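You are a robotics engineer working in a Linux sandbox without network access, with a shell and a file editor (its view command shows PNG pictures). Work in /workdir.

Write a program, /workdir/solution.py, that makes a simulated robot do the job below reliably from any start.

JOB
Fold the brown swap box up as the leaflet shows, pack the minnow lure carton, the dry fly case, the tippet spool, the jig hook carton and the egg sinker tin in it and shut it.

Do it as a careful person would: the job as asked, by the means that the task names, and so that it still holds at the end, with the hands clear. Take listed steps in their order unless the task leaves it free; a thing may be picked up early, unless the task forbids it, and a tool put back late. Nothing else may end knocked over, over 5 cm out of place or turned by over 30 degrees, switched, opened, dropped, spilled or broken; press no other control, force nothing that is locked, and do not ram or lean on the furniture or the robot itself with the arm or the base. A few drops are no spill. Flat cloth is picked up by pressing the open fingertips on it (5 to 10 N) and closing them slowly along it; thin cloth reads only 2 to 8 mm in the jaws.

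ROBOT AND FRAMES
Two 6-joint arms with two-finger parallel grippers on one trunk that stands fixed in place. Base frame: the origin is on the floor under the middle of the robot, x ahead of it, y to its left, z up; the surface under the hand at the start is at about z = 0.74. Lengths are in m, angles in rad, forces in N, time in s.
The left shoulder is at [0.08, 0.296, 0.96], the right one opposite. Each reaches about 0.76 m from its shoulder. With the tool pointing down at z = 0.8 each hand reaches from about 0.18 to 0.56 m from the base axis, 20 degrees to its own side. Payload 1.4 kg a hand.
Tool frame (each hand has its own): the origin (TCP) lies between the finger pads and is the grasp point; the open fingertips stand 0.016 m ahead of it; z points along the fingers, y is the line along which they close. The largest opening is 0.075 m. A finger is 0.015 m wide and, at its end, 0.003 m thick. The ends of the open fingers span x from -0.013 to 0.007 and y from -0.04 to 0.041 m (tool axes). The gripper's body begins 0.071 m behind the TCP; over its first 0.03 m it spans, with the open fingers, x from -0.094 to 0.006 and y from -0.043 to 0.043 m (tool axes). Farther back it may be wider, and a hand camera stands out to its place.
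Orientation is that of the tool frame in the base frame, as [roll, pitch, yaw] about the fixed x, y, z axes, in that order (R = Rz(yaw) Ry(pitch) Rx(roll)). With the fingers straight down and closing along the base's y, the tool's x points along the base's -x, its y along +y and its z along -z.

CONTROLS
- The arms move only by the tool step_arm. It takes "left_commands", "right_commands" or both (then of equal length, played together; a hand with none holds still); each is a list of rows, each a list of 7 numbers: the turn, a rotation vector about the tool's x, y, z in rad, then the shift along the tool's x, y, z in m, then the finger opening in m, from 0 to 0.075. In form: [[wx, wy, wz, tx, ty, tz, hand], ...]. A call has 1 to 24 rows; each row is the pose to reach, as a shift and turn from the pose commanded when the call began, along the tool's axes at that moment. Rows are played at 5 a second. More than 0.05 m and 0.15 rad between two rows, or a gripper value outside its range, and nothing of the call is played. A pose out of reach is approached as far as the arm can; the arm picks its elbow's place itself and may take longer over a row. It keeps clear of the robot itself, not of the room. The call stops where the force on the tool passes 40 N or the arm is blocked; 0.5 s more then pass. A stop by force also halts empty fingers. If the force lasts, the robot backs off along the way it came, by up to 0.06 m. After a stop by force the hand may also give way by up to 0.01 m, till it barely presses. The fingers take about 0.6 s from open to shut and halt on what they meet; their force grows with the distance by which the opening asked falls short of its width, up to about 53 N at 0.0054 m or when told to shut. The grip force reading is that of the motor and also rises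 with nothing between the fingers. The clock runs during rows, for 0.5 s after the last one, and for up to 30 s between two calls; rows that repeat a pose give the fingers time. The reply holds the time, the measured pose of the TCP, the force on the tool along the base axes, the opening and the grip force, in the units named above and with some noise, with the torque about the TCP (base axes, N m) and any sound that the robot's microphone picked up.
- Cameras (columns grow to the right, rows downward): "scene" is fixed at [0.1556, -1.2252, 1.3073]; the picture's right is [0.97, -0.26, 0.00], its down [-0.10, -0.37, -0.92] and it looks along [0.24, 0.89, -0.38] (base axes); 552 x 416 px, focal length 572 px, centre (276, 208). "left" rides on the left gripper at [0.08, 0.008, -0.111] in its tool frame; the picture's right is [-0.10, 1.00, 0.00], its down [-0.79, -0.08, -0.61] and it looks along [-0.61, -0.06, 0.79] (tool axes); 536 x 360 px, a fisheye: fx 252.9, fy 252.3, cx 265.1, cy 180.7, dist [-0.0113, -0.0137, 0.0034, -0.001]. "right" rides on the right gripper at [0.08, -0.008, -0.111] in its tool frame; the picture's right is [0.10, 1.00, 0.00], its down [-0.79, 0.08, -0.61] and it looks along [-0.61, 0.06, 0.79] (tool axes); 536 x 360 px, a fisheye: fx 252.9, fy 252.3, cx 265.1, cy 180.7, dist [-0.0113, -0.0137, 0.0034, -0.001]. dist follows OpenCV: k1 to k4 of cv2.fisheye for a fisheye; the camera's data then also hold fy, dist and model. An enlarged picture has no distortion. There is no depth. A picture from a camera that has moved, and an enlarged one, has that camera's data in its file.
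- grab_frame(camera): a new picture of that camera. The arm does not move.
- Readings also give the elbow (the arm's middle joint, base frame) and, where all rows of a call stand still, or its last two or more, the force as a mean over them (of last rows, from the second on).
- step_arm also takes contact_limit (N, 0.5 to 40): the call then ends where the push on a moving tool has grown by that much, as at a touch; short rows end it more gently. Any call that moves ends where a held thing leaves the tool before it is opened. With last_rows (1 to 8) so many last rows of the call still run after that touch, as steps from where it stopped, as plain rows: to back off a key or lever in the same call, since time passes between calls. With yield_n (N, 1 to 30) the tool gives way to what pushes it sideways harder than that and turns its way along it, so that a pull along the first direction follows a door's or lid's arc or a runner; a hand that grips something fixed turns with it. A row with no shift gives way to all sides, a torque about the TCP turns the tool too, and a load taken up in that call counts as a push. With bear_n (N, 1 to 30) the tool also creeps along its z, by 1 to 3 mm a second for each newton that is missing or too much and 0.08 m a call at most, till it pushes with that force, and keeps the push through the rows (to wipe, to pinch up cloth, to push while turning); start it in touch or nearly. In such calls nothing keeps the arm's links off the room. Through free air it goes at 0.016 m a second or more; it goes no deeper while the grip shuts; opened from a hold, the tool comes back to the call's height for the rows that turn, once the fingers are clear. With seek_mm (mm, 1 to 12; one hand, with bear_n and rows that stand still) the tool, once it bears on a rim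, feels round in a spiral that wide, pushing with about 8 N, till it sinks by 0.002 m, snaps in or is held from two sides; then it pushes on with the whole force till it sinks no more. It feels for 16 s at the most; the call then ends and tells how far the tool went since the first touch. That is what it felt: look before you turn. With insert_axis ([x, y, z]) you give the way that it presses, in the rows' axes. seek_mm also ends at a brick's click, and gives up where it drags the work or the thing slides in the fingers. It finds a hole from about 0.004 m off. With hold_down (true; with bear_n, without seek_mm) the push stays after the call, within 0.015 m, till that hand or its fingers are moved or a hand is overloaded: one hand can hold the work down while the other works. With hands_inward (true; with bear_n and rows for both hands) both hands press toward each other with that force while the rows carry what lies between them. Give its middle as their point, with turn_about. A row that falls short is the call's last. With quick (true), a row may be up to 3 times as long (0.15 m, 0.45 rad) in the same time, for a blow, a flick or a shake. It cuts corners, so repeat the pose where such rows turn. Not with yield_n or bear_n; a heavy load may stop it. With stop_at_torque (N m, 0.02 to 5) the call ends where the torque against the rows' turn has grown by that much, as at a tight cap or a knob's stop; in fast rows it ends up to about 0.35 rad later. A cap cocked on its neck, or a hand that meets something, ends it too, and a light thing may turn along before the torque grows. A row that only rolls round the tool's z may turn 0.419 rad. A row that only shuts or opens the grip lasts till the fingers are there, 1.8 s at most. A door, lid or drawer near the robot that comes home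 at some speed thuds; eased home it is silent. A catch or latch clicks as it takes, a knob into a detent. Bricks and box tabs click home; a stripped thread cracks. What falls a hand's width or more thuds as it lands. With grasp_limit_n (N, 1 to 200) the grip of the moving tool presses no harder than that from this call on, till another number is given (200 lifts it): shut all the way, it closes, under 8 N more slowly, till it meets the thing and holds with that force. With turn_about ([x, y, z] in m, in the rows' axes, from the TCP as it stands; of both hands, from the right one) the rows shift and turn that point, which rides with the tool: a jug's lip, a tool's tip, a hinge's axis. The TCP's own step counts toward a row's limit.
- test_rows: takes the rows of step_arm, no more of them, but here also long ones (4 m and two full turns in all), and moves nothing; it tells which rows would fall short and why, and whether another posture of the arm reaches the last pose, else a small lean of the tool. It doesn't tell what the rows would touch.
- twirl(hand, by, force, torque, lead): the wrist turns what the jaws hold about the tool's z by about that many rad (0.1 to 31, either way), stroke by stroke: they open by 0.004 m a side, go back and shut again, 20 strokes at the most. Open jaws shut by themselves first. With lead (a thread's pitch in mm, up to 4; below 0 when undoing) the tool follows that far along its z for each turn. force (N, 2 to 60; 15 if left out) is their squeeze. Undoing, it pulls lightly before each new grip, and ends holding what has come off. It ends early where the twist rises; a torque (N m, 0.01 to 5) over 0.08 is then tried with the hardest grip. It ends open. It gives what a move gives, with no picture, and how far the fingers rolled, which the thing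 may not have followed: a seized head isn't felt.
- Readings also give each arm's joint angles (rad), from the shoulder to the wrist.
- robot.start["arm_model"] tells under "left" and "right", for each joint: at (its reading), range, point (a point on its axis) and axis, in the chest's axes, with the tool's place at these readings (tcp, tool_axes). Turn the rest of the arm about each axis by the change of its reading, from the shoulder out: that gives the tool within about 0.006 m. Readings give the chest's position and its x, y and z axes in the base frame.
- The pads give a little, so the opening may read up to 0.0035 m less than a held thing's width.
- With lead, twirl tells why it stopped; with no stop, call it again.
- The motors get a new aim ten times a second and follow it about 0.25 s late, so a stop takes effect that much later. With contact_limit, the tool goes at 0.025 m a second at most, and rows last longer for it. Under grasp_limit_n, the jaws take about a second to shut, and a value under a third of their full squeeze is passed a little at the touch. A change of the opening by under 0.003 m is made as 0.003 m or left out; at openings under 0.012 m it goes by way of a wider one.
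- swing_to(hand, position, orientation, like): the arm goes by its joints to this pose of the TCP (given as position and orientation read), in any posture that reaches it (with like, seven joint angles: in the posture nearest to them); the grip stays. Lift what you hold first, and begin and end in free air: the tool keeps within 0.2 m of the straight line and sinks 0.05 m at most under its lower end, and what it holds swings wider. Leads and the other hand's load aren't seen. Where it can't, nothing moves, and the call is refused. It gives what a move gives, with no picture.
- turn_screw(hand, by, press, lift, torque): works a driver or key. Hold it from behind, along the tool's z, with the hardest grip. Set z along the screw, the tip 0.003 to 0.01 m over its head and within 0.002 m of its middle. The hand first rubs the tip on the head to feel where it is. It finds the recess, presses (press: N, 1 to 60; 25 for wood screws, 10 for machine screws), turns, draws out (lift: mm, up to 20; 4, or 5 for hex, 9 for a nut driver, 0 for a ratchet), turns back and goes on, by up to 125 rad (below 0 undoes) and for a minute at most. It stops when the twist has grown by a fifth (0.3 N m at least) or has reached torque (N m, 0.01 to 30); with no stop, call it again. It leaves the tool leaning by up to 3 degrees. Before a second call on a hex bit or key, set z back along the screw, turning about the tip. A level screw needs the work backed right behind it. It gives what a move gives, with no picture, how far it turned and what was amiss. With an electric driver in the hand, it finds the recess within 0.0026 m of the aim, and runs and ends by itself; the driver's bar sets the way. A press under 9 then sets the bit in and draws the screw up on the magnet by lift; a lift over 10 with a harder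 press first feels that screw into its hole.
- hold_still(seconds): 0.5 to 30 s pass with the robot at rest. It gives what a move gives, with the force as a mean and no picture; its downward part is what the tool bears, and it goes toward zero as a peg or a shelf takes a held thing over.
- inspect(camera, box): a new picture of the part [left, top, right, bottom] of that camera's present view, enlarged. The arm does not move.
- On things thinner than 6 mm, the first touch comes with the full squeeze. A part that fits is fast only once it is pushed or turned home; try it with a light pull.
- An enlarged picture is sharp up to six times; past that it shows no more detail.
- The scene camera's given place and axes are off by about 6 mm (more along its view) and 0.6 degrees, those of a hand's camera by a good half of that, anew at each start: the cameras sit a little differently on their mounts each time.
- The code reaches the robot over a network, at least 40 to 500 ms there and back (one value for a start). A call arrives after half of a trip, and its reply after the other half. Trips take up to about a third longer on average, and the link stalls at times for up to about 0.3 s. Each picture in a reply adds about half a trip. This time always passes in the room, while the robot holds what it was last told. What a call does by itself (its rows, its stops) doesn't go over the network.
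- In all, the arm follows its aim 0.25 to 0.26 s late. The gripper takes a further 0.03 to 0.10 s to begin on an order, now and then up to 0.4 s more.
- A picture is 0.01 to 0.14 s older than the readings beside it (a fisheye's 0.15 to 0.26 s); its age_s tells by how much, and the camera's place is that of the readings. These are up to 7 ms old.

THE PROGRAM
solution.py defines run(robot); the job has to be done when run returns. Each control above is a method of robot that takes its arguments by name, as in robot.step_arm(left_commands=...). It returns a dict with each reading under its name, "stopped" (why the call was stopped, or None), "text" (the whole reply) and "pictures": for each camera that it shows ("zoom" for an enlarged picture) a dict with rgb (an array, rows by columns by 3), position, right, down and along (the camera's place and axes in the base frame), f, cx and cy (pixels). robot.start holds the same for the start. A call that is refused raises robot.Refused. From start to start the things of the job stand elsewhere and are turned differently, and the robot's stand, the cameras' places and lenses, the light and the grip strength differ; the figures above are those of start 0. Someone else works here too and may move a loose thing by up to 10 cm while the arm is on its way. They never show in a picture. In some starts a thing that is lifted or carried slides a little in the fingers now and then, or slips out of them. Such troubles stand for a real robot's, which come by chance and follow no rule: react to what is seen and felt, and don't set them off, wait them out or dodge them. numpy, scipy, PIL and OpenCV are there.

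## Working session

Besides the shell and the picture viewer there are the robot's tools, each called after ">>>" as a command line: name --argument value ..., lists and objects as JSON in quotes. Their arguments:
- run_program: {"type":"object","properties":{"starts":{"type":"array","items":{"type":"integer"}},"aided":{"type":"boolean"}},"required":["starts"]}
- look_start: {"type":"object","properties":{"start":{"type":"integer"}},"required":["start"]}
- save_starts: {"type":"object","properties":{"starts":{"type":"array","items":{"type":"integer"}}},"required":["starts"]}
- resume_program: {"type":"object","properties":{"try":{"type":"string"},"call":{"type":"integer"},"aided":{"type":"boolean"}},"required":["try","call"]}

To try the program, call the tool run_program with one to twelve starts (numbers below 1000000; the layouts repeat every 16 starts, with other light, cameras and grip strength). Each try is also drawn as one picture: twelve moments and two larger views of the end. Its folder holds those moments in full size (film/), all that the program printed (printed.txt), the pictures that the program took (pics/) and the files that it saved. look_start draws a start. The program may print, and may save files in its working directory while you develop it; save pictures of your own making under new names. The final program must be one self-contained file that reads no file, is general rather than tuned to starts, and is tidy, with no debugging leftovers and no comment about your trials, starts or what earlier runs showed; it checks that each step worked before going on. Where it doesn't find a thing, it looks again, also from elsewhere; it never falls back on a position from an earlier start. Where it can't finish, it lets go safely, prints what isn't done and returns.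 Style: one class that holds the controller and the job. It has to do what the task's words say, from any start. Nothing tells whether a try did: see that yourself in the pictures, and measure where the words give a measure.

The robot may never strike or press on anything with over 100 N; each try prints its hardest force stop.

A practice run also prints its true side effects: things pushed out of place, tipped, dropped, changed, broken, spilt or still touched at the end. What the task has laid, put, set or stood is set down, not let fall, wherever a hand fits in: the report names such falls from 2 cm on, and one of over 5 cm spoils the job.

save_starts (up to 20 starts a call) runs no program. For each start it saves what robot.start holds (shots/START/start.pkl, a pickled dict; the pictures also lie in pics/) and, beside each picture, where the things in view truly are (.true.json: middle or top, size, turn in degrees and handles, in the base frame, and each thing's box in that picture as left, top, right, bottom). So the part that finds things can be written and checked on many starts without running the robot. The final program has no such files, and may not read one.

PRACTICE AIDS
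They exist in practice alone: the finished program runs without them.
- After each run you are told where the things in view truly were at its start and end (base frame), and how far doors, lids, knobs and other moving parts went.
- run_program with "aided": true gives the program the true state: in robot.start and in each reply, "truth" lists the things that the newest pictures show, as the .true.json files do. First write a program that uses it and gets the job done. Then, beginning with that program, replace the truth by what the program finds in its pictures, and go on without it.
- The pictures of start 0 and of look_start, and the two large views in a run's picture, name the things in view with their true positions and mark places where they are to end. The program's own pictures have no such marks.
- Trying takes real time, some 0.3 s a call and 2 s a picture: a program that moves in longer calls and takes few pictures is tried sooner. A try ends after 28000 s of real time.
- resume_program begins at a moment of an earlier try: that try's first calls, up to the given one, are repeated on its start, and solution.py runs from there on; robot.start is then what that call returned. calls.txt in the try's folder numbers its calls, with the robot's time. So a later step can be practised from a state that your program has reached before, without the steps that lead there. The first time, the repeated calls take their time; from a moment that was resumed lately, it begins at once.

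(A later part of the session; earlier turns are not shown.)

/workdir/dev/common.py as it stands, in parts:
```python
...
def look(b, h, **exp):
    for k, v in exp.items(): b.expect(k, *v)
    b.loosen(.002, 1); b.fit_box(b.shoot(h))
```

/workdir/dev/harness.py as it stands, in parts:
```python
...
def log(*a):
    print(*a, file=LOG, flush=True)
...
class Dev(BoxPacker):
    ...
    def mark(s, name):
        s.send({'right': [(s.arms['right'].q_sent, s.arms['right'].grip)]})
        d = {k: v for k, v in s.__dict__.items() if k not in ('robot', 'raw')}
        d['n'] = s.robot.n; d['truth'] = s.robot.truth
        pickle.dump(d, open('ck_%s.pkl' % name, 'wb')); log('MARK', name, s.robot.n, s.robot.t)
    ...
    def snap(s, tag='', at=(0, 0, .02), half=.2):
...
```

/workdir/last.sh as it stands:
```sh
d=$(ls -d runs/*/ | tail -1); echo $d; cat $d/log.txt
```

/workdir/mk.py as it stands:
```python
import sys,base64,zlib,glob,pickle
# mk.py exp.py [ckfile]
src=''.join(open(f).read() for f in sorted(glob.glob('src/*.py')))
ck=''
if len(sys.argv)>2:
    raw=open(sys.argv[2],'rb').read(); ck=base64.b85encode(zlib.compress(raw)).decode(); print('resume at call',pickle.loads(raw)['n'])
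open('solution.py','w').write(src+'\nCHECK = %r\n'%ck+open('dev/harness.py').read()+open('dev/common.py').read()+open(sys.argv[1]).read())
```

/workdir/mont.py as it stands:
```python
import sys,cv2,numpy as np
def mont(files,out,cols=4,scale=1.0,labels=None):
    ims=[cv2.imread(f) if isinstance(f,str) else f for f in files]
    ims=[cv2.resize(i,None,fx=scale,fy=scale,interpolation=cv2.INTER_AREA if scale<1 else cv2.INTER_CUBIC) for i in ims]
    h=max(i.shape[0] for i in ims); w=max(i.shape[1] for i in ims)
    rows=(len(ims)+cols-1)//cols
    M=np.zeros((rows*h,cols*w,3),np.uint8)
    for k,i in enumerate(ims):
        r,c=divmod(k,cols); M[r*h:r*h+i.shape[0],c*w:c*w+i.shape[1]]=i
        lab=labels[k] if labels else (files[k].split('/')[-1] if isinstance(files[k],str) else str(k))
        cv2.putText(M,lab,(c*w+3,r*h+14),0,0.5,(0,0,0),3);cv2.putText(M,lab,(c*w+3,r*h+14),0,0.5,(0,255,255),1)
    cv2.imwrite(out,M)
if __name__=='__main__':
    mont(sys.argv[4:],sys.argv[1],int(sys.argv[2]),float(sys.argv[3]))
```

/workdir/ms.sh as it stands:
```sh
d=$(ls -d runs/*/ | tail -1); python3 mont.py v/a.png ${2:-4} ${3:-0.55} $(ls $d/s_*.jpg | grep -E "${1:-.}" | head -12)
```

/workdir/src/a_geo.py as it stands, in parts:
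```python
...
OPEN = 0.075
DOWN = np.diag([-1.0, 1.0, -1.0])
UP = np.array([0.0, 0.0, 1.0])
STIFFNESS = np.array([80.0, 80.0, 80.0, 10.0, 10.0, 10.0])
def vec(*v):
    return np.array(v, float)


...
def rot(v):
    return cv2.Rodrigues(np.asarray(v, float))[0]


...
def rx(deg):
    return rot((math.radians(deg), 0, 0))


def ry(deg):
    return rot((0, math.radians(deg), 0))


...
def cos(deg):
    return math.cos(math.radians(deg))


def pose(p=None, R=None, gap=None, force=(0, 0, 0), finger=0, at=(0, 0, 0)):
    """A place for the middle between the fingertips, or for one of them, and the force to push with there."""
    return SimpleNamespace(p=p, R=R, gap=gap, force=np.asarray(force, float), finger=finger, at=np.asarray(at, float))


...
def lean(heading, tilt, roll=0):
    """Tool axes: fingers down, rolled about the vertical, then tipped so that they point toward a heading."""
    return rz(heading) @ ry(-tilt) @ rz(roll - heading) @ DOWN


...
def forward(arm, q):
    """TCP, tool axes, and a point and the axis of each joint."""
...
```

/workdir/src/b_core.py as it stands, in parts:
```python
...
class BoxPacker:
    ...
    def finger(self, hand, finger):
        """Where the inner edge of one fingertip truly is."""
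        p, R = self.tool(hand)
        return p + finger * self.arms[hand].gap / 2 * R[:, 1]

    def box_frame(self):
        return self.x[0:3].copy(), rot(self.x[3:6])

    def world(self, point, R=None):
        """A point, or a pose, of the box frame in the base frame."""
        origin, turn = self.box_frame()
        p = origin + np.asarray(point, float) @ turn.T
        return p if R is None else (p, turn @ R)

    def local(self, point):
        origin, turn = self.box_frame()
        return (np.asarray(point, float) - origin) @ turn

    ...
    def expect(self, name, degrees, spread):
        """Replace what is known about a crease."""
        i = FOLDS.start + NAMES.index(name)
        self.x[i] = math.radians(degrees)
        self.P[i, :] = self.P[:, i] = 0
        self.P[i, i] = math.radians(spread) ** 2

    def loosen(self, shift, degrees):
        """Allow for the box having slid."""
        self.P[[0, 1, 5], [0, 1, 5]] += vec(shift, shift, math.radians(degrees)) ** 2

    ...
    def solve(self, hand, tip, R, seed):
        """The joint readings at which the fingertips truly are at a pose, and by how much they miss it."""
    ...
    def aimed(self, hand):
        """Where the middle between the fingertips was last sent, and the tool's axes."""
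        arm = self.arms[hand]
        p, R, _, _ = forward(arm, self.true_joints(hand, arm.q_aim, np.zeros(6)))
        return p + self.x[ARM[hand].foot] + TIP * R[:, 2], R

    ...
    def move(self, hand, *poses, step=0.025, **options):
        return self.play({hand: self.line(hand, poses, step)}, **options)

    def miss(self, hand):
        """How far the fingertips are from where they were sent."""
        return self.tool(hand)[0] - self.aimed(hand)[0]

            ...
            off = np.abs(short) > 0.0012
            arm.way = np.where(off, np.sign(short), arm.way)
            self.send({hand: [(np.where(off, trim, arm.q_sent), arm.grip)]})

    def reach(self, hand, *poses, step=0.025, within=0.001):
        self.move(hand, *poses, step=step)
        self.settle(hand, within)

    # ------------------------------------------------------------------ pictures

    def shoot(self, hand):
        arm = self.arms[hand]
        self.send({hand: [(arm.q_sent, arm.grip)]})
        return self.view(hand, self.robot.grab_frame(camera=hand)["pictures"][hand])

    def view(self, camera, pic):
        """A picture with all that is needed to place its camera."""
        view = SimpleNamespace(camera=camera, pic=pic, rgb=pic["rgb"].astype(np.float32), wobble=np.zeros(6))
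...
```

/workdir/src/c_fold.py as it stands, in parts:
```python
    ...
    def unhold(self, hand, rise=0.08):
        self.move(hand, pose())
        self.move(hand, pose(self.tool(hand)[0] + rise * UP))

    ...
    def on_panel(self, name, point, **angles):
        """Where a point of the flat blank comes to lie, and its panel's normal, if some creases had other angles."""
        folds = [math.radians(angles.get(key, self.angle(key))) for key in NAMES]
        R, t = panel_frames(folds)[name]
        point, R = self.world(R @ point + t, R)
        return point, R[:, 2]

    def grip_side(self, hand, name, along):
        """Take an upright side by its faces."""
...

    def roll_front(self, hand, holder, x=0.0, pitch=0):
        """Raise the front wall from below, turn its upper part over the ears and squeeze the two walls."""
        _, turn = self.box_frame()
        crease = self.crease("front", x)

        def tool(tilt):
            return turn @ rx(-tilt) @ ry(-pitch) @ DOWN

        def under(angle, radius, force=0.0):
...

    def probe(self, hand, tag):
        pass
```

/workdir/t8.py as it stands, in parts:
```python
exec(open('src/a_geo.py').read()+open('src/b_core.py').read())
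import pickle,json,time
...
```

```bash
cd /workdir
python3 - <<'E'
s=open('src/b_core.py').read()
s=s.replace('''    # ------------------------------------------------------------------ pictures
''','''    def follow(self, hand, poses, limit=18):
        """Push through poses one by one, adding the force that the fingertips' lag shows to be missing."""
        arm, extra = self.arms[hand], np.zeros(3)
        for target in poses:
            force = target.force + extra
            force *= min(1, limit / (np.linalg.norm(force) + 1e-9))
            self.move(hand, pose(target.p, target.R, target.gap, force, target.finger, target.at), step=0.005)
            _, _, points, joints = forward(arm, arm.q)
            J = np.cross(joints, self.tool(hand)[0] - points).T
            extra = force - target.force - 0.7 * np.linalg.solve(J / STIFFNESS @ J.T + 5e-4 * np.eye(3), self.miss(hand))
            self.trace(hand, force)

    def trace(self, hand, force):
        pass

    # ------------------------------------------------------------------ pictures
''')
open('src/b_core.py','w').write(s)
s=open('src/c_fold.py').read()
a=s.index('    def roll_front'); b=s.index('    def probe')
s=s[:a]+'''    def raise_front(self, hand, holder, x=0.0, pitch=0):
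        """Lift the blank by a side, get a finger under the front wall and raise it."""
        crease = self.crease("front", x)
        R = self.box_frame()[1] @ rx(-40) @ ry(-pitch) @ DOWN

        def under(angle, radius, force=0.0):
            tip = crease.point + radius * crease.radial(angle) - 0.002 * crease.onward(angle)
            return pose(tip, R, 0, force * crease.onward(angle))

        spot, grip = self.grip_side(holder, "sideN", -0.025)
        outside = under(14, 0.12).p
        self.move(hand, pose(outside + 0.06 * UP, R, 0), pose(outside))
        self.move(holder, pose(spot + 0.04 * UP, rot(crease.axis * 0.12) @ grip), step=0.01)
        self.move(hand, under(18, 0.07), step=0.01)
        self.move(holder, pose(spot, grip), pose(force=-20 * UP), step=0.008)
        self.move(hand, *[under(angle, np.interp(angle, (18, 60), (0.075, 0.05)), 0.5 + angle / 40) for angle in range(25, 96, 10)], step=0.005)
        self.move(hand, under(86, 0.05, 0.5), under(86, 0.074, 0.5), step=0.006)

    def roll_front(self, hand, x=0.0, pitch=0):
        """Turn the upper part of the front wall over the ears, and squeeze the two walls till the tabs click."""
        _, turn = self.box_frame()

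        def over(bend):
            tip, normal = self.on_panel("inner", vec(x, 0.157, 0), front=90, top=bend * 0.55, inner=bend * 0.45)
            tilt = np.interp(bend, (0, 45, 90, 135), (40, 30, 10, 0))
            gap = np.interp(bend, (15, 60), (0, 1)) * (np.interp(bend, (60, 110, 180), (0.094, 0.085, 0.083)) - self.local(tip)[1]) / cos(tilt)
            force = np.interp(bend, (0, 30), (2, 7)) * (normal if bend < 90 else normal[2] * UP)
            return pose(tip, turn @ rx(-tilt) @ ry(-pitch) @ DOWN, gap, force, finger=-1)

        for bends in ((0, 10, 20, 30, 40, 50), (60, 70, 80, 90), (100, 110, 120, 130, 140), (150, 160, 170, 180)):
            self.follow(hand, map(over, bends))
            self.probe(hand, "b%d" % bends[-1])
        self.move(hand, pose(gap=0), pose(gap=0), pose(gap=0), grasp_limit_n=30)
        self.probe(hand, "squeeze")
        self.move(hand, pose(gap=0.03), pose(), grasp_limit_n=200)
        self.probe(hand, "opened")
        self.move(hand, pose(self.aimed(hand)[0] + 0.05 * UP, self.aimed(hand)[1] @ ry(-15)))

'''+s[b:]
s=s.replace('''        for bends in ((0, 10, 20, 30, 40, 50), (60, 70, 80, 90), (100, 110, 120, 130, 140), (150, 160, 170, 180)):
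            self.follow(hand, map(over, bends))
            self.probe(hand, "b%d" % bends[-1])
''','''        self.follow(hand, map(over, range(0, 181, 10)))
''')
open('src/c_fold.py','w').write(s)
s=open('dev/common.py').read()
s+='''def _trace(s, h, force):
    a = s.arms[h]; s.tn = getattr(s, 'tn', 0) + 1
    log('  >', s.robot.n, (s.local(s.finger(h, -1)) * 1e3).round(), 'miss', (s.miss(h) * 1e3).round(), 'ff', force.round(1), 'F', a.force, 'gap', a.gap, s.robot.last[h + '_grip_force'])
    if s.tn % getattr(s, 'every', 3) == 0: s.snap('t', s.local(s.tool(h)[0]), .12)
Dev.trace = _trace
'''
open('dev/common.py','w').write(s)
E
cat > exp/e21.py <<'E'
def main(b):
    h = 'left'
    look(b, 'right'); look(b, 'left')
    b.raise_front(h, 'right'); b.mark('raised')
    b.roll_front(h); b.snap('end'); b.mark('front')
E
python3 mk.py exp/e21.py runs/035_start15/ck_fears.pkl && python3 dry.py 15 | tail -20
```

```text
resume at call 418
dry ok 462 calls 43 s
```

>>> resume_program --try "runs/035_start15" --call 418 --aided true

```text
start 15: the program ran to its end; ended at 900 s after 51 calls; force stops 0; side effects: swap box inner is still touched; swap box right side is still touched; picture: runs/037_start15/film.png
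truly, at the start (base frame, m): brown swap box middle [0.4, -0.09, 0.741], turned -180.0 degrees; minnow lure carton middle [0.505, 0.23, 0.76], turned -90.0 degrees; brown swap box inside top [0.4, -0.092, 0.743], turned -180.0 degrees; dry fly case middle [0.42, 0.27, 0.757], turned -90.0 degrees; tippet spool middle [0.49, 0.136, 0.757], turned 102.0 degrees; jig hook carton middle [0.42, 0.178, 0.757], turned -90.0 degrees; egg sinker tin middle [0.339, 0.27, 0.758], turned 23.0 degrees; brown swap box right side middle [0.277, -0.09, 0.741], turned to 0.0 degrees (shut 90.0, open 0.0); brown swap box right front ear middle [0.277, 0.015, 0.741], turned to -0.0 degrees (shut 90.0, open 0.0); brown swap box front wall middle [0.4, 0.013, 0.741], turned to -0.0 degrees (shut 90.0, open 0.0); brown swap box right back ear middle [0.277, -0.193, 0.741], turned to 0.0 degrees (shut 90.0, open 0.0); brown swap box wall top middle [0.4, 0.038, 0.741], turned to -0.0 degrees (shut 90.0, open 0.0); brown swap box inner wall middle [0.4, 0.062, 0.741], turned to 0.0 degrees (shut 90.0, open 0.0); brown swap box back wall middle [0.4, -0.194, 0.741], turned to -0.0 degrees (shut 90.0, open 0.0); swap goods board middle [0.4, 0.23, 0.744], turned -90.0 degrees; brown swap box right lid wing middle [0.287, -0.294, 0.741], turned to 0.0 degrees (shut 90.0, open 0.0)
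truly, at the end (base frame, m): brown swap box middle [0.424, -0.103, 0.741], turned 176.0 degrees; minnow lure carton middle [0.505, 0.23, 0.76], turned -90.0 degrees; brown swap box inside top [0.424, -0.104, 0.743], turned 176.0 degrees; dry fly case middle [0.42, 0.27, 0.757], turned -90.0 degrees; tippet spool middle [0.49, 0.136, 0.757], turned 102.0 degrees; jig hook carton middle [0.42, 0.178, 0.757], turned -90.0 degrees; egg sinker tin middle [0.339, 0.27, 0.758], turned 23.0 degrees; brown swap box inner wall middle [0.429, -0.03, 0.798], turned to 3.5 degrees (shut 90.0, open 0.0); brown swap box right side middle [0.322, -0.095, 0.763], turned to 90.0 degrees (shut 90.0, open 0.0); brown swap box wall top middle [0.43, -0.01, 0.784], turned to 72.3 degrees (shut 90.0, open 0.0); brown swap box right back ear middle [0.341, -0.177, 0.763], turned to 84.7 degrees (shut 90.0, open 0.0); brown swap box front wall middle [0.43, -0.014, 0.762], turned to 70.4 degrees (shut 90.0, open 0.0); brown swap box right front ear middle [0.355, -0.018, 0.763], turned to 88.4 degrees (shut 90.0, open 0.0); brown swap box left front ear middle [0.504, -0.03, 0.763], turned to 90.0 degrees (shut 90.0, open 0.0); brown swap box back wall middle [0.416, -0.206, 0.741], turned to 0.0 degrees (shut 90.0, open 0.0); brown swap box left side middle [0.525, -0.11, 0.763], turned to 89.6 degrees (shut 90.0, open 0.0)
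truly, parts that move: brown swap box right side turns from 90 (shut) to 0 (open) degrees: 0 at the start, 0 to 92.1 on the way, 90 at the end; brown swap box right front ear turns from 90 (shut) to 0 (open) degrees: -0 at the start, -0 to 91.6 on the way, 88.4 at the end; brown swap box front wall turns from 90 (shut) to 0 (open) degrees: -0 at the start, -0 to 90.7 on the way, 70.4 at the end; brown swap box right back ear turns from 90 (shut) to 0 (open) degrees: 0 at the start, 0 to 84.8 on the way, 84.7 at the end; brown swap box wall top turns from 90 (shut) to 0 (open) degrees: -0 at the start, -0 to 97.8 on the way, 72.3 at the end; brown swap box inner wall turns from 90 (shut) to 0 (open) degrees: 0 at the start, 0 to 12.9 on the way, 3.5 at the end; brown swap box back wall turns from 90 (shut) to 0 (open) degrees: -0 at the start, -0.2 to 1.2 on the way, 0 at the end; brown swap box right lid wing turns from 90 (shut) to 0 (open) degrees: 0 at the start, 0 to 0 on the way, 0 at the end
```

```bash
cd /workdir; sh last.sh | cut -c1-170 | tail -38
```

```text
runs/037_start15/
  fit 0420_right 0.9 322 shift [-2.3 -0.7  0. ] fearF 86/90 fearN 82/88 bearN 87/85
  fit 0422_left 0.95 375 shift [ 2.4 -1.3  0.4] fearF 86/90 fearN 82/88 bearN 87/85
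MARK raised 437 871.3
  > 438 [ 4. 81. 73.] miss [ 4. -2. -4.] ff [-0.1 -2.   0. ] F [-4.5  3.8 -0.4] gap 0.0 39.1
  > 439 [ 1. 73. 78.] miss [ 1. -5.  1.] ff [-0.7 -2.8  0.3] F [ 0.2  3.6 -0.1] gap 0.0 39.2
  > 440 [-1. 69. 78.] miss [-1. -4.  3.] ff [-0.9 -3.3 -0.7] F [-5.2  6.7  0.8] gap 0.0018 0.0
    t front 91 inner 8 fearF 90 sideF 90 bearN 85 fearN 90 sideN 90 top 10 ([0.424, -0.103, 0.741], 176.0, 0)
  > 442 [ 0. 64. 78.] miss [-0. -4.  4.] ff [-0.9 -3.9 -2.5] F [-7.9  7.9  2.6] gap 0.0108 0.0
  > 443 [-1. 60. 76.] miss [-1. -4.  5.] ff [-0.7 -2.9 -3.9] F [-5.1  6.2  5.1] gap 0.0198 0.0
  > 444 [-1. 57. 71.] miss [-1. -2.  3.] ff [-0.5 -1.7 -5.4] F [-7.7  6.7  6.1] gap 0.0302 0.5
    t front 91 inner 13 fearF 92 sideF 89 bearN 85 fearN 91 sideN 90 top 28 ([0.424, -0.103, 0.741], 176.0, 0)
  > 446 [-1. 53. 65.] miss [-1. -3.  1.] ff [-0.3 -0.6 -6.5] F [-2.   1.6  6.2] gap 0.0418 0.9
  > 447 [-1. 51. 58.] miss [-1. -2. -1.] ff [-0.1  0.9 -6.9] F [-2.2  0.6  7.4] gap 0.0418 1.4
  > 448 [-1. 51. 53.] miss [-1.  0. -2.] ff [ 0.   2.4 -6.9] F [-5.5  1.8  6.4] gap 0.0418 1.9
    t front 90 inner 13 fearF 90 sideF 89 bearN 85 fearN 90 sideN 90 top 59 ([0.424, -0.103, 0.741], 176.0, 0)
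  > 450 [-2. 63. 43.] miss [-1. 13. -6.] ff [ 0.2  3.7 -6.7] F [-5.8  3.9  6. ] gap 0.0389 0.7
  > 451 [-2. 61. 43.] miss [-1. 11. -2.] ff [ 0.1  2.5 -5.9] F [-5.5  4.   6. ] gap 0.036 0.6
  > 452 [-1. 60. 43.] miss [-0. 11.  3.] ff [ 0.1  1.5 -5.6] F [ 6.9 -3.   9.6] gap 0.036 0.1
    t front 72 inner 11 fearF 91 sideF 90 bearN 85 fearN 90 sideN 90 top 96 ([0.424, -0.103, 0.741], 176.0, 0)
  > 454 [-1. 61. 42.] miss [-1.  9.  7.] ff [ 0.1  0.4 -5.9] F [-8.   8.3  7.4] gap 0.0328 0.0
  > 455 [-0. 60. 43.] miss [-0.  5. 12.] ff [ 0.1 -0.6 -6.8] F [-4.7  6.9  8.7] gap 0.0295 0.1
  > 456 [-0. 60. 42.] miss [-0.  3. 15.] ff [ 0.1 -1.4 -8.2] F [ 1.5  2.  13.9] gap 0.0266 0.1
    t front 73 inner 12 fearF 92 sideF 90 bearN 85 fearN 91 sideN 90 top 95 ([0.424, -0.103, 0.741], 176.0, 0)
  > 458 [-1. 59. 41.] miss [-1. -1. 18.] ff [ 0.2 -1.9 -9.9] F [ 0.1  1.4 14.5] gap 0.0234 0.1
  > 459 [-1. 60. 41.] miss [-1. -4. 20.] ff [  0.3  -2.1 -12. ] F [ 3.5 -2.1 17. ] gap 0.0198 0.9
  > 460 [-1. 61. 41.] miss [-2. -7. 22.] ff [  0.5  -2.2 -14.3] F [-5.9  4.1 17.8] gap 0.0158 5.4
    t front 73 inner 9 fearF 92 sideF 90 bearN 85 fearN 91 sideN 90 top 97 ([0.424, -0.103, 0.741], 176.0, 0)
  > 462 [ 0. 64. 41.] miss [-0. -8. 23.] ff [  0.8  -2.  -16.9] F [ 3.1 -2.9 22.5] gap 0.0108 5.3
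# 463 squeeze left t 896.0 tip [ 0.1 71.5 43.2] miss [-0.3 -6.6 25.8] [-1.4 -0.5 -0.1] F [-6.8  4.6  5. ] gap 0.0 grip 0.2
    squeeze front 77 inner 6 fearF 91 sideF 90 bearN 85 fearN 89 sideN 90 top 98 ([0.424, -0.103, 0.741], 176.0, 0)
# 465 opened left t 897.2 tip [ 0.5 69.7 42.3] miss [-0.  -8.4 24.9] [-1.8 -0.4 -0.3] F [-7.6  4.9  6.2] gap 0.0299 grip 0.1
    opened front 73 inner 7 fearF 90 sideF 90 bearN 85 fearN 89 sideN 90 top 98 ([0.424, -0.103, 0.741], 176.0, 0)
    end front 70 inner 4 fearF 90 sideF 90 bearN 85 fearN 88 sideN 90 top 72 ([0.424, -0.103, 0.741], 176.0, 0)
MARK front 469 899.8
```

```bash
cd /workdir && ls runs/037_start15 | grep '_t.jpg' | tr '\n' ' '; sh ms.sh '_t.jpg' 3 0.6
```

```text
s_0441_t.jpg s_0445_t.jpg s_0449_t.jpg s_0453_t.jpg s_0457_t.jpg s_0461_t.jpg 
```

View /workdir/v/a.png

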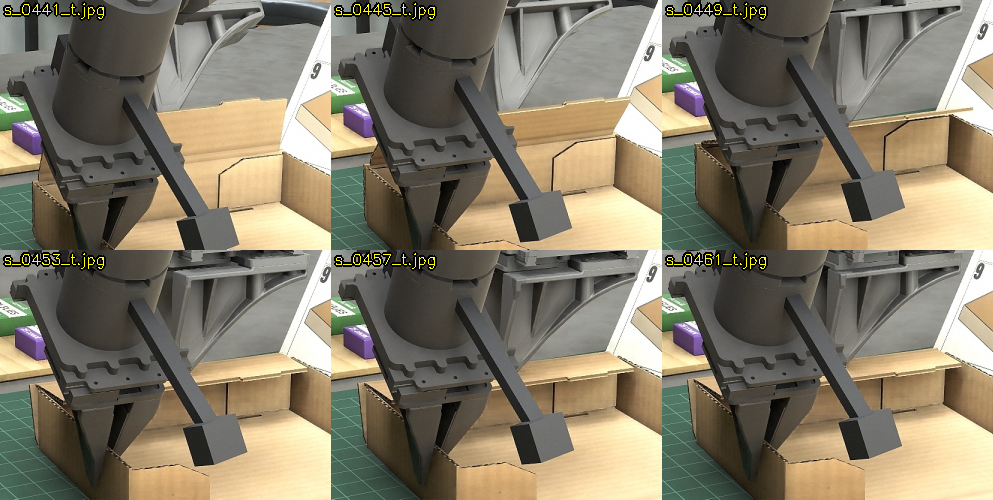

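```bash
cd /workdir
python3 - <<'E'
s=open('src/b_core.py').read()
s=s.replace('''    def follow(self, hand, poses, limit=18):
        """Push through poses one by one, adding the force that the fingertips' lag shows to be missing."""''','''    def follow(self, hand, poses, limit=18, guided=np.zeros(3)):
        """Push through poses one by one, adding the force that the fingertips' lag shows to be missing,
        except in a direction in which the work guides them."""''')
s=s.replace('''            extra = force - target.force - 0.7 * np.linalg.solve(J / STIFFNESS @ J.T + 5e-4 * np.eye(3), self.miss(hand))
''','''            free = np.eye(3) - np.outer(guided, guided)
            give = free @ (J / STIFFNESS) @ J.T @ free + 5e-4 * np.eye(3)
            extra = free @ (force - target.force) - 0.7 * np.linalg.solve(give, free @ self.miss(hand))
''')
open('src/b_core.py','w').write(s)
s=open('src/c_fold.py').read()
a=s.index('        def over(bend)'); b=s.index('        self.move(hand, pose(gap=0), pose(gap=0), pose(gap=0), grasp_limit_n=30)')
s=s[:a]+'''        def over(bend):
            tip, normal = self.on_panel("inner", vec(x, 0.157, 0), front=90, top=min(bend * 0.8, 90), inner=max(bend * 0.2, bend - 90))
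            tilt = np.interp(bend, (0, 70, 90, 135, 170), (40, 35, 25, 10, 0))
            gap = np.interp(bend, (15, 60), (0, 1)) * (np.interp(bend, (60, 80), (0.094, 0.083)) - self.local(tip)[1]) / cos(tilt)
            force = np.interp(bend, (0, 30), (2, 6)) * normal if bend < 65 else -6 * UP - np.interp(bend, (60, 80), (0, 5)) * turn[:, 1]
            return pose(tip, turn @ rx(-tilt) @ ry(-pitch) @ DOWN, gap, force, finger=-1)

        self.follow(hand, map(over, range(0, 61, 10)))
        self.follow(hand, map(over, range(70, 181, 10)), guided=turn[:, 1])
'''+s[b:]
open('src/c_fold.py','w').write(s)
E
cat > exp/e22.py <<'E'
def main(b):
    h = 'left'
    b.roll_front(h); b.snap('end'); b.mark('front')
E
python3 mk.py exp/e22.py runs/037_start15/ck_raised.pkl && python3 dry.py 15 | tail -20
```

```text
resume at call 437
dry ok 468 calls 23 s
```

>>> resume_program --try "runs/037_start15" --call 437 --aided true

```text
start 15: the program ran to its end; ended at 900 s after 32 calls; force stops 0; side effects: swap box inner is still touched; swap box right side is still touched; picture: runs/038_start15/film.png
truly, at the start (base frame, m): brown swap box middle [0.4, -0.09, 0.741], turned -180.0 degrees; minnow lure carton middle [0.505, 0.23, 0.76], turned -90.0 degrees; brown swap box inside top [0.4, -0.092, 0.743], turned -180.0 degrees; dry fly case middle [0.42, 0.27, 0.757], turned -90.0 degrees; tippet spool middle [0.49, 0.136, 0.757], turned 102.0 degrees; jig hook carton middle [0.42, 0.178, 0.757], turned -90.0 degrees; egg sinker tin middle [0.339, 0.27, 0.758], turned 23.0 degrees; brown swap box right side middle [0.277, -0.09, 0.741], turned to 0.0 degrees (shut 90.0, open 0.0); brown swap box right front ear middle [0.277, 0.015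, 0.741], turned to -0.0 degrees (shut 90.0, open 0.0); brown swap box front wall middle [0.4, 0.013, 0.741], turned to -0.0 degrees (shut 90.0, open 0.0); brown swap box right back ear middle [0.277, -0.193, 0.741], turned to 0.0 degrees (shut 90.0, open 0.0); brown swap box wall top middle [0.4, 0.038, 0.741], turned to -0.0 degrees (shut 90.0, open 0.0); brown swap box inner wall middle [0.4, 0.062, 0.741], turned to 0.0 degrees (shut 90.0, open 0.0); brown swap box back wall middle [0.4, -0.194, 0.741], turned to -0.0 degrees (shut 90.0, open 0.0); swap goods board middle [0.4, 0.23, 0.744], turned -90.0 degrees; brown swap box right lid wing middle [0.287, -0.294, 0.741], turned to 0.0 degrees (shut 90.0, open 0.0)
truly, at the end (base frame, m): brown swap box middle [0.425, -0.103, 0.742], turned 176.0 degrees; minnow lure carton middle [0.505, 0.23, 0.76], turned -90.0 degrees; brown swap box inside top [0.424, -0.105, 0.743], turned 176.0 degrees; dry fly case middle [0.42, 0.27, 0.757], turned -90.0 degrees; tippet spool middle [0.49, 0.136, 0.757], turned 102.0 degrees; jig hook carton middle [0.42, 0.178, 0.757], turned -90.0 degrees; egg sinker tin middle [0.339, 0.27, 0.758], turned 23.0 degrees; brown swap box inner wall middle [0.43, -0.025, 0.793], turned to 32.9 degrees (shut 90.0, open 0.0); brown swap box right side middle [0.323, -0.096, 0.763], turned to 90.0 degrees (shut 90.0, open 0.0); brown swap box wall top middle [0.432, -0.003, 0.782], turned to 63.2 degrees (shut 90.0, open 0.0); brown swap box right back ear middle [0.342, -0.178, 0.763], turned to 84.7 degrees (shut 90.0, open 0.0); brown swap box front wall middle [0.431, -0.011, 0.761], turned to 61.9 degrees (shut 90.0, open 0.0); brown swap box right front ear middle [0.356, -0.019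, 0.763], turned to 87.8 degrees (shut 90.0, open 0.0); brown swap box left front ear middle [0.505, -0.03, 0.763], turned to 89.0 degrees (shut 90.0, open 0.0); brown swap box back wall middle [0.417, -0.206, 0.742], turned to -0.1 degrees (shut 90.0, open 0.0); brown swap box left side middle [0.526, -0.11, 0.763], turned to 89.6 degrees (shut 90.0, open 0.0)
truly, parts that move: brown swap box right side turns from 90 (shut) to 0 (open) degrees: 0 at the start, 0 to 92.1 on the way, 90 at the end; brown swap box right front ear turns from 90 (shut) to 0 (open) degrees: -0 at the start, -0 to 92.5 on the way, 87.8 at the end; brown swap box front wall turns from 90 (shut) to 0 (open) degrees: -0 at the start, -0 to 90.7 on the way, 61.9 at the end; brown swap box right back ear turns from 90 (shut) to 0 (open) degrees: 0 at the start, 0 to 84.8 on the way, 84.7 at the end; brown swap box wall top turns from 90 (shut) to 0 (open) degrees: -0 at the start, -0 to 98.5 on the way, 63.2 at the end; brown swap box inner wall turns from 90 (shut) to 0 (open) degrees: 0 at the start, 0 to 57.8 on the way, 32.9 at the end; brown swap box back wall turns from 90 (shut) to 0 (open) degrees: -0 at the start, -0.2 to 1.2 on the way, -0.1 at the end; brown swap box right lid wing turns from 90 (shut) to 0 (open) degrees: 0 at the start, 0 to 0 on the way, 0 at the end
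```

```bash
cd /workdir; sh last.sh | cut -c1-170 | tail -30
```

```text
  > 440 [-0. 69. 79.] miss [-0. -3.  3.] ff [-0.9 -2.8 -0.3] F [-2.5  4.3  1.7] gap 0.004 0.0
    t front 91 inner 8 fearF 90 sideF 90 bearN 85 fearN 90 sideN 90 top 10 ([0.424, -0.103, 0.741], 176.0, 0)
  > 442 [ 0. 65. 78.] miss [ 0. -2.  4.] ff [-0.9 -3.3 -1.9] F [2.5 2.5 1.3] gap 0.0108 0.0
  > 443 [-0. 60. 76.] miss [-0. -2.  5.] ff [-0.8 -2.6 -3.3] F [-5.7  5.7  5.6] gap 0.0223 0.2
  > 444 [ 0. 55. 72.] miss [ 0. -3.  4.] ff [-0.6 -2.  -4.8] F [-1.8  3.4  6.6] gap 0.0349 0.9
    t front 91 inner 13 fearF 93 sideF 89 bearN 85 fearN 92 sideN 90 top 27 ([0.424, -0.103, 0.741], 176.0, 0)
  > 446 [-1. 51. 64.] miss [-1. -3.  1.] ff [-0.5 -0.9 -5.9] F [2.6 0.4 6.8] gap 0.0486 1.4
  > 447 [ 0. 48. 57.] miss [ 0. -4. -2.] ff [-0.2 -2.5 -6. ] F [-3.1  4.2  5.8] gap 0.0446 0.3
  > 448 [-0. 46. 51.] miss [-0. -5. -2.] ff [-0.4 -5.  -5.8] F [-5.9  7.4  4.7] gap 0.0378 0.0
    t front 91 inner 12 fearF 93 sideF 89 bearN 85 fearN 92 sideN 90 top 67 ([0.424, -0.103, 0.741], 176.0, 0)
  > 450 [-1. 44. 47.] miss [-1. -5. -1.] ff [-0.5 -5.  -5.4] F [-5.   8.8  4.9] gap 0.0378 0.2
  > 451 [-0. 43. 44.] miss [-0. -6.  1.] ff [-0.4 -5.  -5.3] F [-8.2 10.2  5.5] gap 0.0378 0.3
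  > 452 [ 0. 45. 41.] miss [-0. -5.  3.] ff [-0.4 -5.  -5.5] F [-3.4  8.2  6.9] gap 0.0349 1.6
    t front 91 inner 10 fearF 93 sideF 89 bearN 85 fearN 92 sideN 90 top 85 ([0.424, -0.103, 0.741], 176.0, 0)
  > 454 [ 0. 47. 38.] miss [ 0. -5.  5.] ff [-0.3 -5.  -6. ] F [-5.7  8.8  7.7] gap 0.0324 2.3
  > 455 [-0. 48. 35.] miss [-0. -6.  6.] ff [-0.3 -5.  -6.9] F [-4.9  8.1  8.7] gap 0.0302 3.6
  > 456 [ 1. 50. 34.] miss [ 0. -6.  8.] ff [-0.2 -5.  -8. ] F [-5.9  7.7 10.5] gap 0.0274 7.7
    t front 91 inner 15 fearF 92 sideF 90 bearN 85 fearN 92 sideN 90 top 97 ([0.424, -0.103, 0.741], 176.0, 0)
  > 458 [ 1. 54. 32.] miss [ 0. -6.  9.] ff [-0.1 -5.  -9.3] F [-6.1  9.  11. ] gap 0.0245 9.6
  > 459 [ 0. 58. 30.] miss [ 0. -6.  9.] ff [ -0.   -5.  -10.9] F [-6.9 10.1 13.2] gap 0.0191 9.3
# 460 STOP stopped in row 1 (left hand): the held thing left the tool; the commanded pose is now the 
  > 460 [-2. 65. 32.] miss [0. 0. 0.] ff [  0.1  -5.  -12.4] F [ 2.1 -0.9 -0.6] gap 0.0155 7.7
    t back 1 front 90 inner 55 fearF 90 sideF 90 bearN 85 fearN 90 sideN 90 top 98 ([0.423, -0.1, 0.743], 176.0, 1)
  > 462 [ 2. 64. 28.] miss [ 1. -7.  9.] ff [  0.1  -5.  -12.4] F [ 0.3  4.5 15.5] gap 0.0144 29.7
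# 463 squeeze left t 896.5 tip [ 1.6 72.6 29.8] miss [ 1.2 -5.6 11.3] [-1.2 -0.8 -0.2] F [-3.4  3.1  4.4] gap 0.014 grip 29.5
    squeeze front 90 inner 58 fearF 90 sideF 90 bearN 85 fearN 90 sideN 90 top 98 ([0.425, -0.103, 0.742], 176.0, 0)
# 465 opened left t 897.8 tip [ 2.1 71.3 28.7] miss [ 1.7 -6.9 10.2] [-1.4 -0.7 -0.2] F [ 0.8 -1.4  4.3] gap 0.0302 grip 0.5
    opened front 87 inner 43 fearF 89 sideF 90 bearN 85 fearN 89 sideN 90 top 90 ([0.425, -0.103, 0.742], 176.0, 0)
    end front 62 inner 33 fearF 89 sideF 90 bearN 85 fearN 88 sideN 90 top 63 ([0.425, -0.103, 0.742], 176.0, 0)
MARK front 469 900.3
```

```bash
cd /workdir && python3 - <<'E'
s=open('src/c_fold.py').read()
a=s.index('        def over(bend)'); b=s.index('        self.probe(hand, "squeeze")')
s=s[:a]+'''        def contact(bend):
            return self.on_panel("inner", vec(x, np.interp(bend, (50, 100), (0.157, 0.162)), 0), front=90,
                                 top=min(bend * 0.8, 95), inner=max(bend * 0.2, bend - 95))

        def over(bend):
            tip, normal = contact(bend)
            tilt = np.interp(bend, (0, 70, 90, 135, 170), (40, 35, 25, 10, 0))
            inside = self.local(contact(np.interp(bend, (0, 100, 140, 190), (0, 100, 128, 160)))[0])[1]
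            gap = np.interp(bend, (15, 60), (0, 1)) * (np.interp(bend, (60, 80), (0.094, 0.083)) - inside) / cos(tilt)
            force = np.interp(bend, (0, 30), (2, 6)) * normal if bend < 65 else \\
                -np.interp(bend, (100, 150), (6, 11)) * UP - np.interp(bend, (60, 80, 120, 150), (0, 4, 4, 1)) * turn[:, 1]
            return pose(tip + (inside - self.local(tip)[1]) * turn[:, 1], turn @ rx(-tilt) @ ry(-pitch) @ DOWN, gap, force, finger=-1)

        self.follow(hand, map(over, range(0, 61, 10)))
        self.follow(hand, map(over, range(70, 191, 10)), limit=22, guided=turn[:, 1])
        self.move(hand, pose(gap=0), pose(gap=0), pose(gap=0), grasp_limit_n=30)
        self.probe(hand, "squeeze30")
        self.move(hand, pose(gap=0), pose(gap=0), pose(gap=0), grasp_limit_n=200)
'''+s[b:]
open('src/c_fold.py','w').write(s)
E
python3 mk.py exp/e22.py runs/037_start15/ck_raised.pkl && python3 dry.py 15 | tail -20
```

```text
resume at call 437
dry ok 471 calls 25 s
```

>>> resume_program --try "runs/037_start15" --call 437 --aided true

```text
start 15: the program ran to its end; ended at 905 s after 35 calls; force stops 1, the hardest at 40 N; side effects: swap box right side is still touched; picture: runs/039_start15/film.png
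truly, at the start (base frame, m): brown swap box middle [0.4, -0.09, 0.741], turned -180.0 degrees; minnow lure carton middle [0.505, 0.23, 0.76], turned -90.0 degrees; brown swap box inside top [0.4, -0.092, 0.743], turned -180.0 degrees; dry fly case middle [0.42, 0.27, 0.757], turned -90.0 degrees; tippet spool middle [0.49, 0.136, 0.757], turned 102.0 degrees; jig hook carton middle [0.42, 0.178, 0.757], turned -90.0 degrees; egg sinker tin middle [0.339, 0.27, 0.758], turned 23.0 degrees; brown swap box right side middle [0.277, -0.09, 0.741], turned to 0.0 degrees (shut 90.0, open 0.0); brown swap box right front ear middle [0.277, 0.015, 0.741], turned to -0.0 degrees (shut 90.0, open 0.0); brown swap box front wall middle [0.4, 0.013, 0.741], turned to -0.0 degrees (shut 90.0, open 0.0); brown swap box right back ear middle [0.277, -0.193, 0.741], turned to 0.0 degrees (shut 90.0, open 0.0); brown swap box wall top middle [0.4, 0.038, 0.741], turned to -0.0 degrees (shut 90.0, open 0.0); brown swap box inner wall middle [0.4, 0.062, 0.741], turned to 0.0 degrees (shut 90.0, open 0.0); brown swap box back wall middle [0.4, -0.194, 0.741], turned to -0.0 degrees (shut 90.0, open 0.0); swap goods board middle [0.4, 0.23, 0.744], turned -90.0 degrees; brown swap box right lid wing middle [0.287, -0.294, 0.741], turned to 0.0 degrees (shut 90.0, open 0.0)
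truly, at the end (base frame, m): brown swap box middle [0.427, -0.099, 0.743], turned 176.0 degrees; minnow lure carton middle [0.505, 0.23, 0.76], turned -90.0 degrees; brown swap box inside top [0.427, -0.101, 0.745], turned 176.0 degrees; dry fly case middle [0.42, 0.27, 0.757], turned -90.0 degrees; tippet spool middle [0.49, 0.136, 0.757], turned 102.0 degrees; jig hook carton middle [0.42, 0.178, 0.757], turned -90.0 degrees; egg sinker tin middle [0.339, 0.27, 0.758], turned 23.0 degrees; brown swap box wall top middle [0.432, -0.022, 0.789], turned to 70.0 degrees (shut 90.0, open 0.0); brown swap box right side middle [0.325, -0.092, 0.765], turned to 89.7 degrees (shut 90.0, open 0.0); brown swap box inner wall middle [0.432, -0.026, 0.769], turned to 107.7 degrees (shut 90.0, open 0.0); brown swap box front wall middle [0.433, -0.018, 0.767], turned to 89.7 degrees (shut 90.0, open 0.0); brown swap box right back ear middle [0.344, -0.174, 0.763], turned to 84.7 degrees (shut 90.0, open 0.0); brown swap box left front ear middle [0.507, -0.027, 0.767], turned to 89.6 degrees (shut 90.0, open 0.0); brown swap box back wall middle [0.419, -0.202, 0.742], turned to 1.2 degrees (shut 90.0, open 0.0); brown swap box left side middle [0.528, -0.107, 0.765], turned to 90.0 degrees (shut 90.0, open 0.0); brown swap box right lid wing middle [0.299, -0.295, 0.742], turned to 0.7 degrees (shut 90.0, open 0.0)
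truly, parts that move: brown swap box right side turns from 90 (shut) to 0 (open) degrees: 0 at the start, 0 to 91.3 on the way, 89.7 at the end; brown swap box right front ear turns from 90 (shut) to 0 (open) degrees: -0 at the start, -0 to 92.7 on the way, 89.6 at the end; brown swap box front wall turns from 90 (shut) to 0 (open) degrees: -0 at the start, -0 to 90.7 on the way, 89.7 at the end; brown swap box right back ear turns from 90 (shut) to 0 (open) degrees: 0 at the start, 0 to 84.7 on the way, 84.7 at the end; brown swap box wall top turns from 90 (shut) to 0 (open) degrees: -0 at the start, -0 to 97.8 on the way, 70 at the end; brown swap box inner wall turns from 90 (shut) to 0 (open) degrees: 0 at the start, 0 to 109.4 on the way, 107.7 at the end; brown swap box back wall turns from 90 (shut) to 0 (open) degrees: -0 at the start, -0 to 1.6 on the way, 1.2 at the end; brown swap box right lid wing turns from 90 (shut) to 0 (open) degrees: 0 at the start, 0 to 0.7 on the way, 0.7 at the end
```

```bash
cd /workdir; sh last.sh | cut -c1-170 | tail -24
```

```text
  > 450 [-0. 41. 45.] miss [-1. -4. -3.] ff [-0.3 -4.  -5.2] F [-8.3 10.4  5.1] gap 0.0407 0.7
  > 451 [ 0. 40. 43.] miss [-0. -5.  1.] ff [-0.4 -4.  -4.7] F [-5.5  7.   4.3] gap 0.0407 0.4
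  > 452 [ 0. 40. 37.] miss [-0. -5.  2.] ff [-0.3 -4.  -5.9] F [-2.2  5.5  5.4] gap 0.0407 0.0
    t front 91 inner 10 fearF 92 sideF 89 bearN 85 fearN 92 sideN 90 top 91 ([0.424, -0.103, 0.741], 176.0, 0)
  > 454 [-0. 42. 33.] miss [-0. -5.  3.] ff [-0.3 -4.  -7.2] F [-5.6  7.3  6.8] gap 0.0378 0.7
  > 455 [-0. 42. 26.] miss [-0. -5.  1.] ff [-0.2 -3.  -8.7] F [-3.   4.2  7.7] gap 0.0371 6.3
# 456 STOP stopped in row 1 (left hand): the held thing left the tool; the commanded pose is now the 
  > 456 [ 1. 47. 24.] miss [0. 0. 0.] ff [-0.1 -2.  -9.9] F [ 1.1 -2.2  1.9] gap 0.0342 1.7
    t front 89 inner 33 fearF 90 sideF 90 bearN 85 fearN 90 sideN 90 top 96 ([0.424, -0.102, 0.742], 176.0, 0)
# 458 STOP stopped in row 3 (left hand): the force on the tool passed its limit at 40 N (the readings
  > 458 [-2. 49.  1.] miss [0. 0. 0.] ff [ -0.   -1.  -10.9] F [ 4.9 -3.7  0.9] gap 0.0306 2.8
  > 459 [-2. 51. -0.] miss [ -2.  -3. -16.] ff [ -0.   -1.  -10.9] F [-4.9  3.9  6.3] gap 0.0306 9.2
  > 460 [-2. 51.  1.] miss [ -2.  -4. -13.] ff [-0.1 -1.  -8.2] F [-4.2  7.5  5.1] gap 0.0302 24.2
    t front 88 inner 52 fearF 90 sideF 90 bearN 85 fearN 90 sideN 90 top 97 ([0.423, -0.102, 0.742], 176.0, 0)
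  > 462 [-2. 55.  1.] miss [ -2.  -4. -13.] ff [-0.1 -1.  -6. ] F [-2.2  1.5  0.8] gap 0.0245 12.1
  > 463 [-0. 57.  2.] miss [ -0.  -4. -11.] ff [-0.1 -1.  -3.8] F [ 5.1 -3.4  0.1] gap 0.0238 22.4
# 464 squeeze30 left t 898.8 tip [ 1.2 73.2  3.8] miss [ 1.2  0.3 -9.3] [-0.6  0.3 -0.2] F [10.3 -7.7 -2.8] gap 0.0209 grip 28.2
    squeeze30 front 88 inner 78 fearF 90 sideF 90 bearN 85 fearN 90 sideN 90 top 86 ([0.425, -0.101, 0.743], 176.0, 1)
# 466 squeeze left t 900.7 tip [ 3.2 79.   9.3] miss [ 3.6  5.9 -3.9] [ 1.8 -1.  -0.5] F [ 6.1 -3.  -2.6] gap 0.0086 grip 51.0
    squeeze back 2 front 90 inner 109 fearF 90 sideF 90 bearN 85 fearN 90 sideN 91 top 71 ([0.427, -0.099, 0.747], 176.0, 2)
# 468 opened left t 902.0 tip [-0.2 76.6  8.9] miss [-0.   3.8 -4.2] [0.6 0.1 0.4] F [-5.   2.2 -1.1] gap 0.0306 grip 0.0
    opened back 1 front 90 inner 108 fearF 90 sideF 90 bearN 85 fearN 90 sideN 90 top 70 ([0.427, -0.099, 0.743], 176.0, 1)
    end back 1 front 90 inner 108 fearF 90 sideF 90 bearN 85 fearN 90 sideN 90 top 70 ([0.427, -0.099, 0.743], 176.0, 1)
MARK front 472 904.5
```

```bash
cd /workdir && tail -12 runs/039_start15/calls.txt | cut -c1-200; grep -il "click\|sound" runs/0*/log.txt runs/0*/calls.txt runs/0*/printed.txt | head; sh ms.sh '046[57]|0469|047' 2 0.9; ls runs/039_start15 | tail -14 | tr '\n' ' '
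```

```text
461 895.2 s inspect
462 896.2 s step_arm
463 897.5 s step_arm
464 898.8 s step_arm
465 898.9 s inspect
466 900.7 s step_arm
467 900.9 s inspect
468 902.0 s step_arm
469 902.1 s inspect
470 903.5 s step_arm
471 903.6 s inspect
472 904.5 s step_arm
log.txt pics printed.txt s_0441_t.jpg s_0445_t.jpg s_0449_t.jpg s_0453_t.jpg s_0457_t.jpg s_0461_t.jpg s_0465_squeeze30.jpg s_0467_squeeze.jpg s_0469_opened.jpg s_0471_end.jpg solution.py 
```

View /workdir/v/a.png

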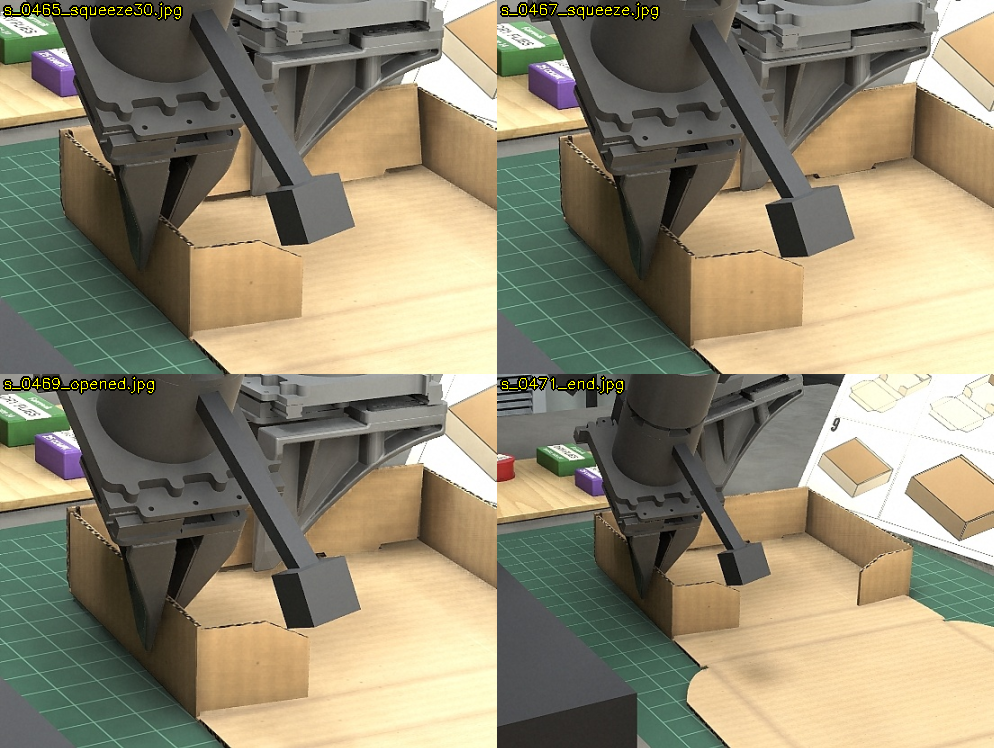

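```bash
cd /workdir
cat > exp/e23.py <<'E'
def main(b):
    h = 'left'
    b.expect('front', 90, 1); b.expect('top', 70, 2); b.expect('inner', 108, 2)
    b.move(h, pose(b.world((0, .05, .11)), lean(-45, 20, 0), OPEN)); b.loosen(.004, 1); look(b, h)
    R = lean(0, 15, 0)
    b.move(h, pose(b.world((0, .077, .08)), R, 0)); b.reach(h, pose(b.world((0, .0765, .055))), step=.01)
    b.move(h, pose(b.world((0, .0765, .046)), force=-UP), step=.003)
    for F in (5, 10, 16, 22, 28):
        b.move(h, pose(force=-F * UP), pose(force=-F * UP)); b.probe(h, 'F%d' % F); log(list(b.robot.last.keys())[-6:] if F == 5 else '')
    b.unhold(h, .04); b.snap('end'); b.mark('pressed')
E
python3 mk.py exp/e23.py runs/039_start15/ck_front.pkl && python3 dry.py 15 | tail -20
```

```text
resume at call 472
dry ok 491 calls 16 s
```

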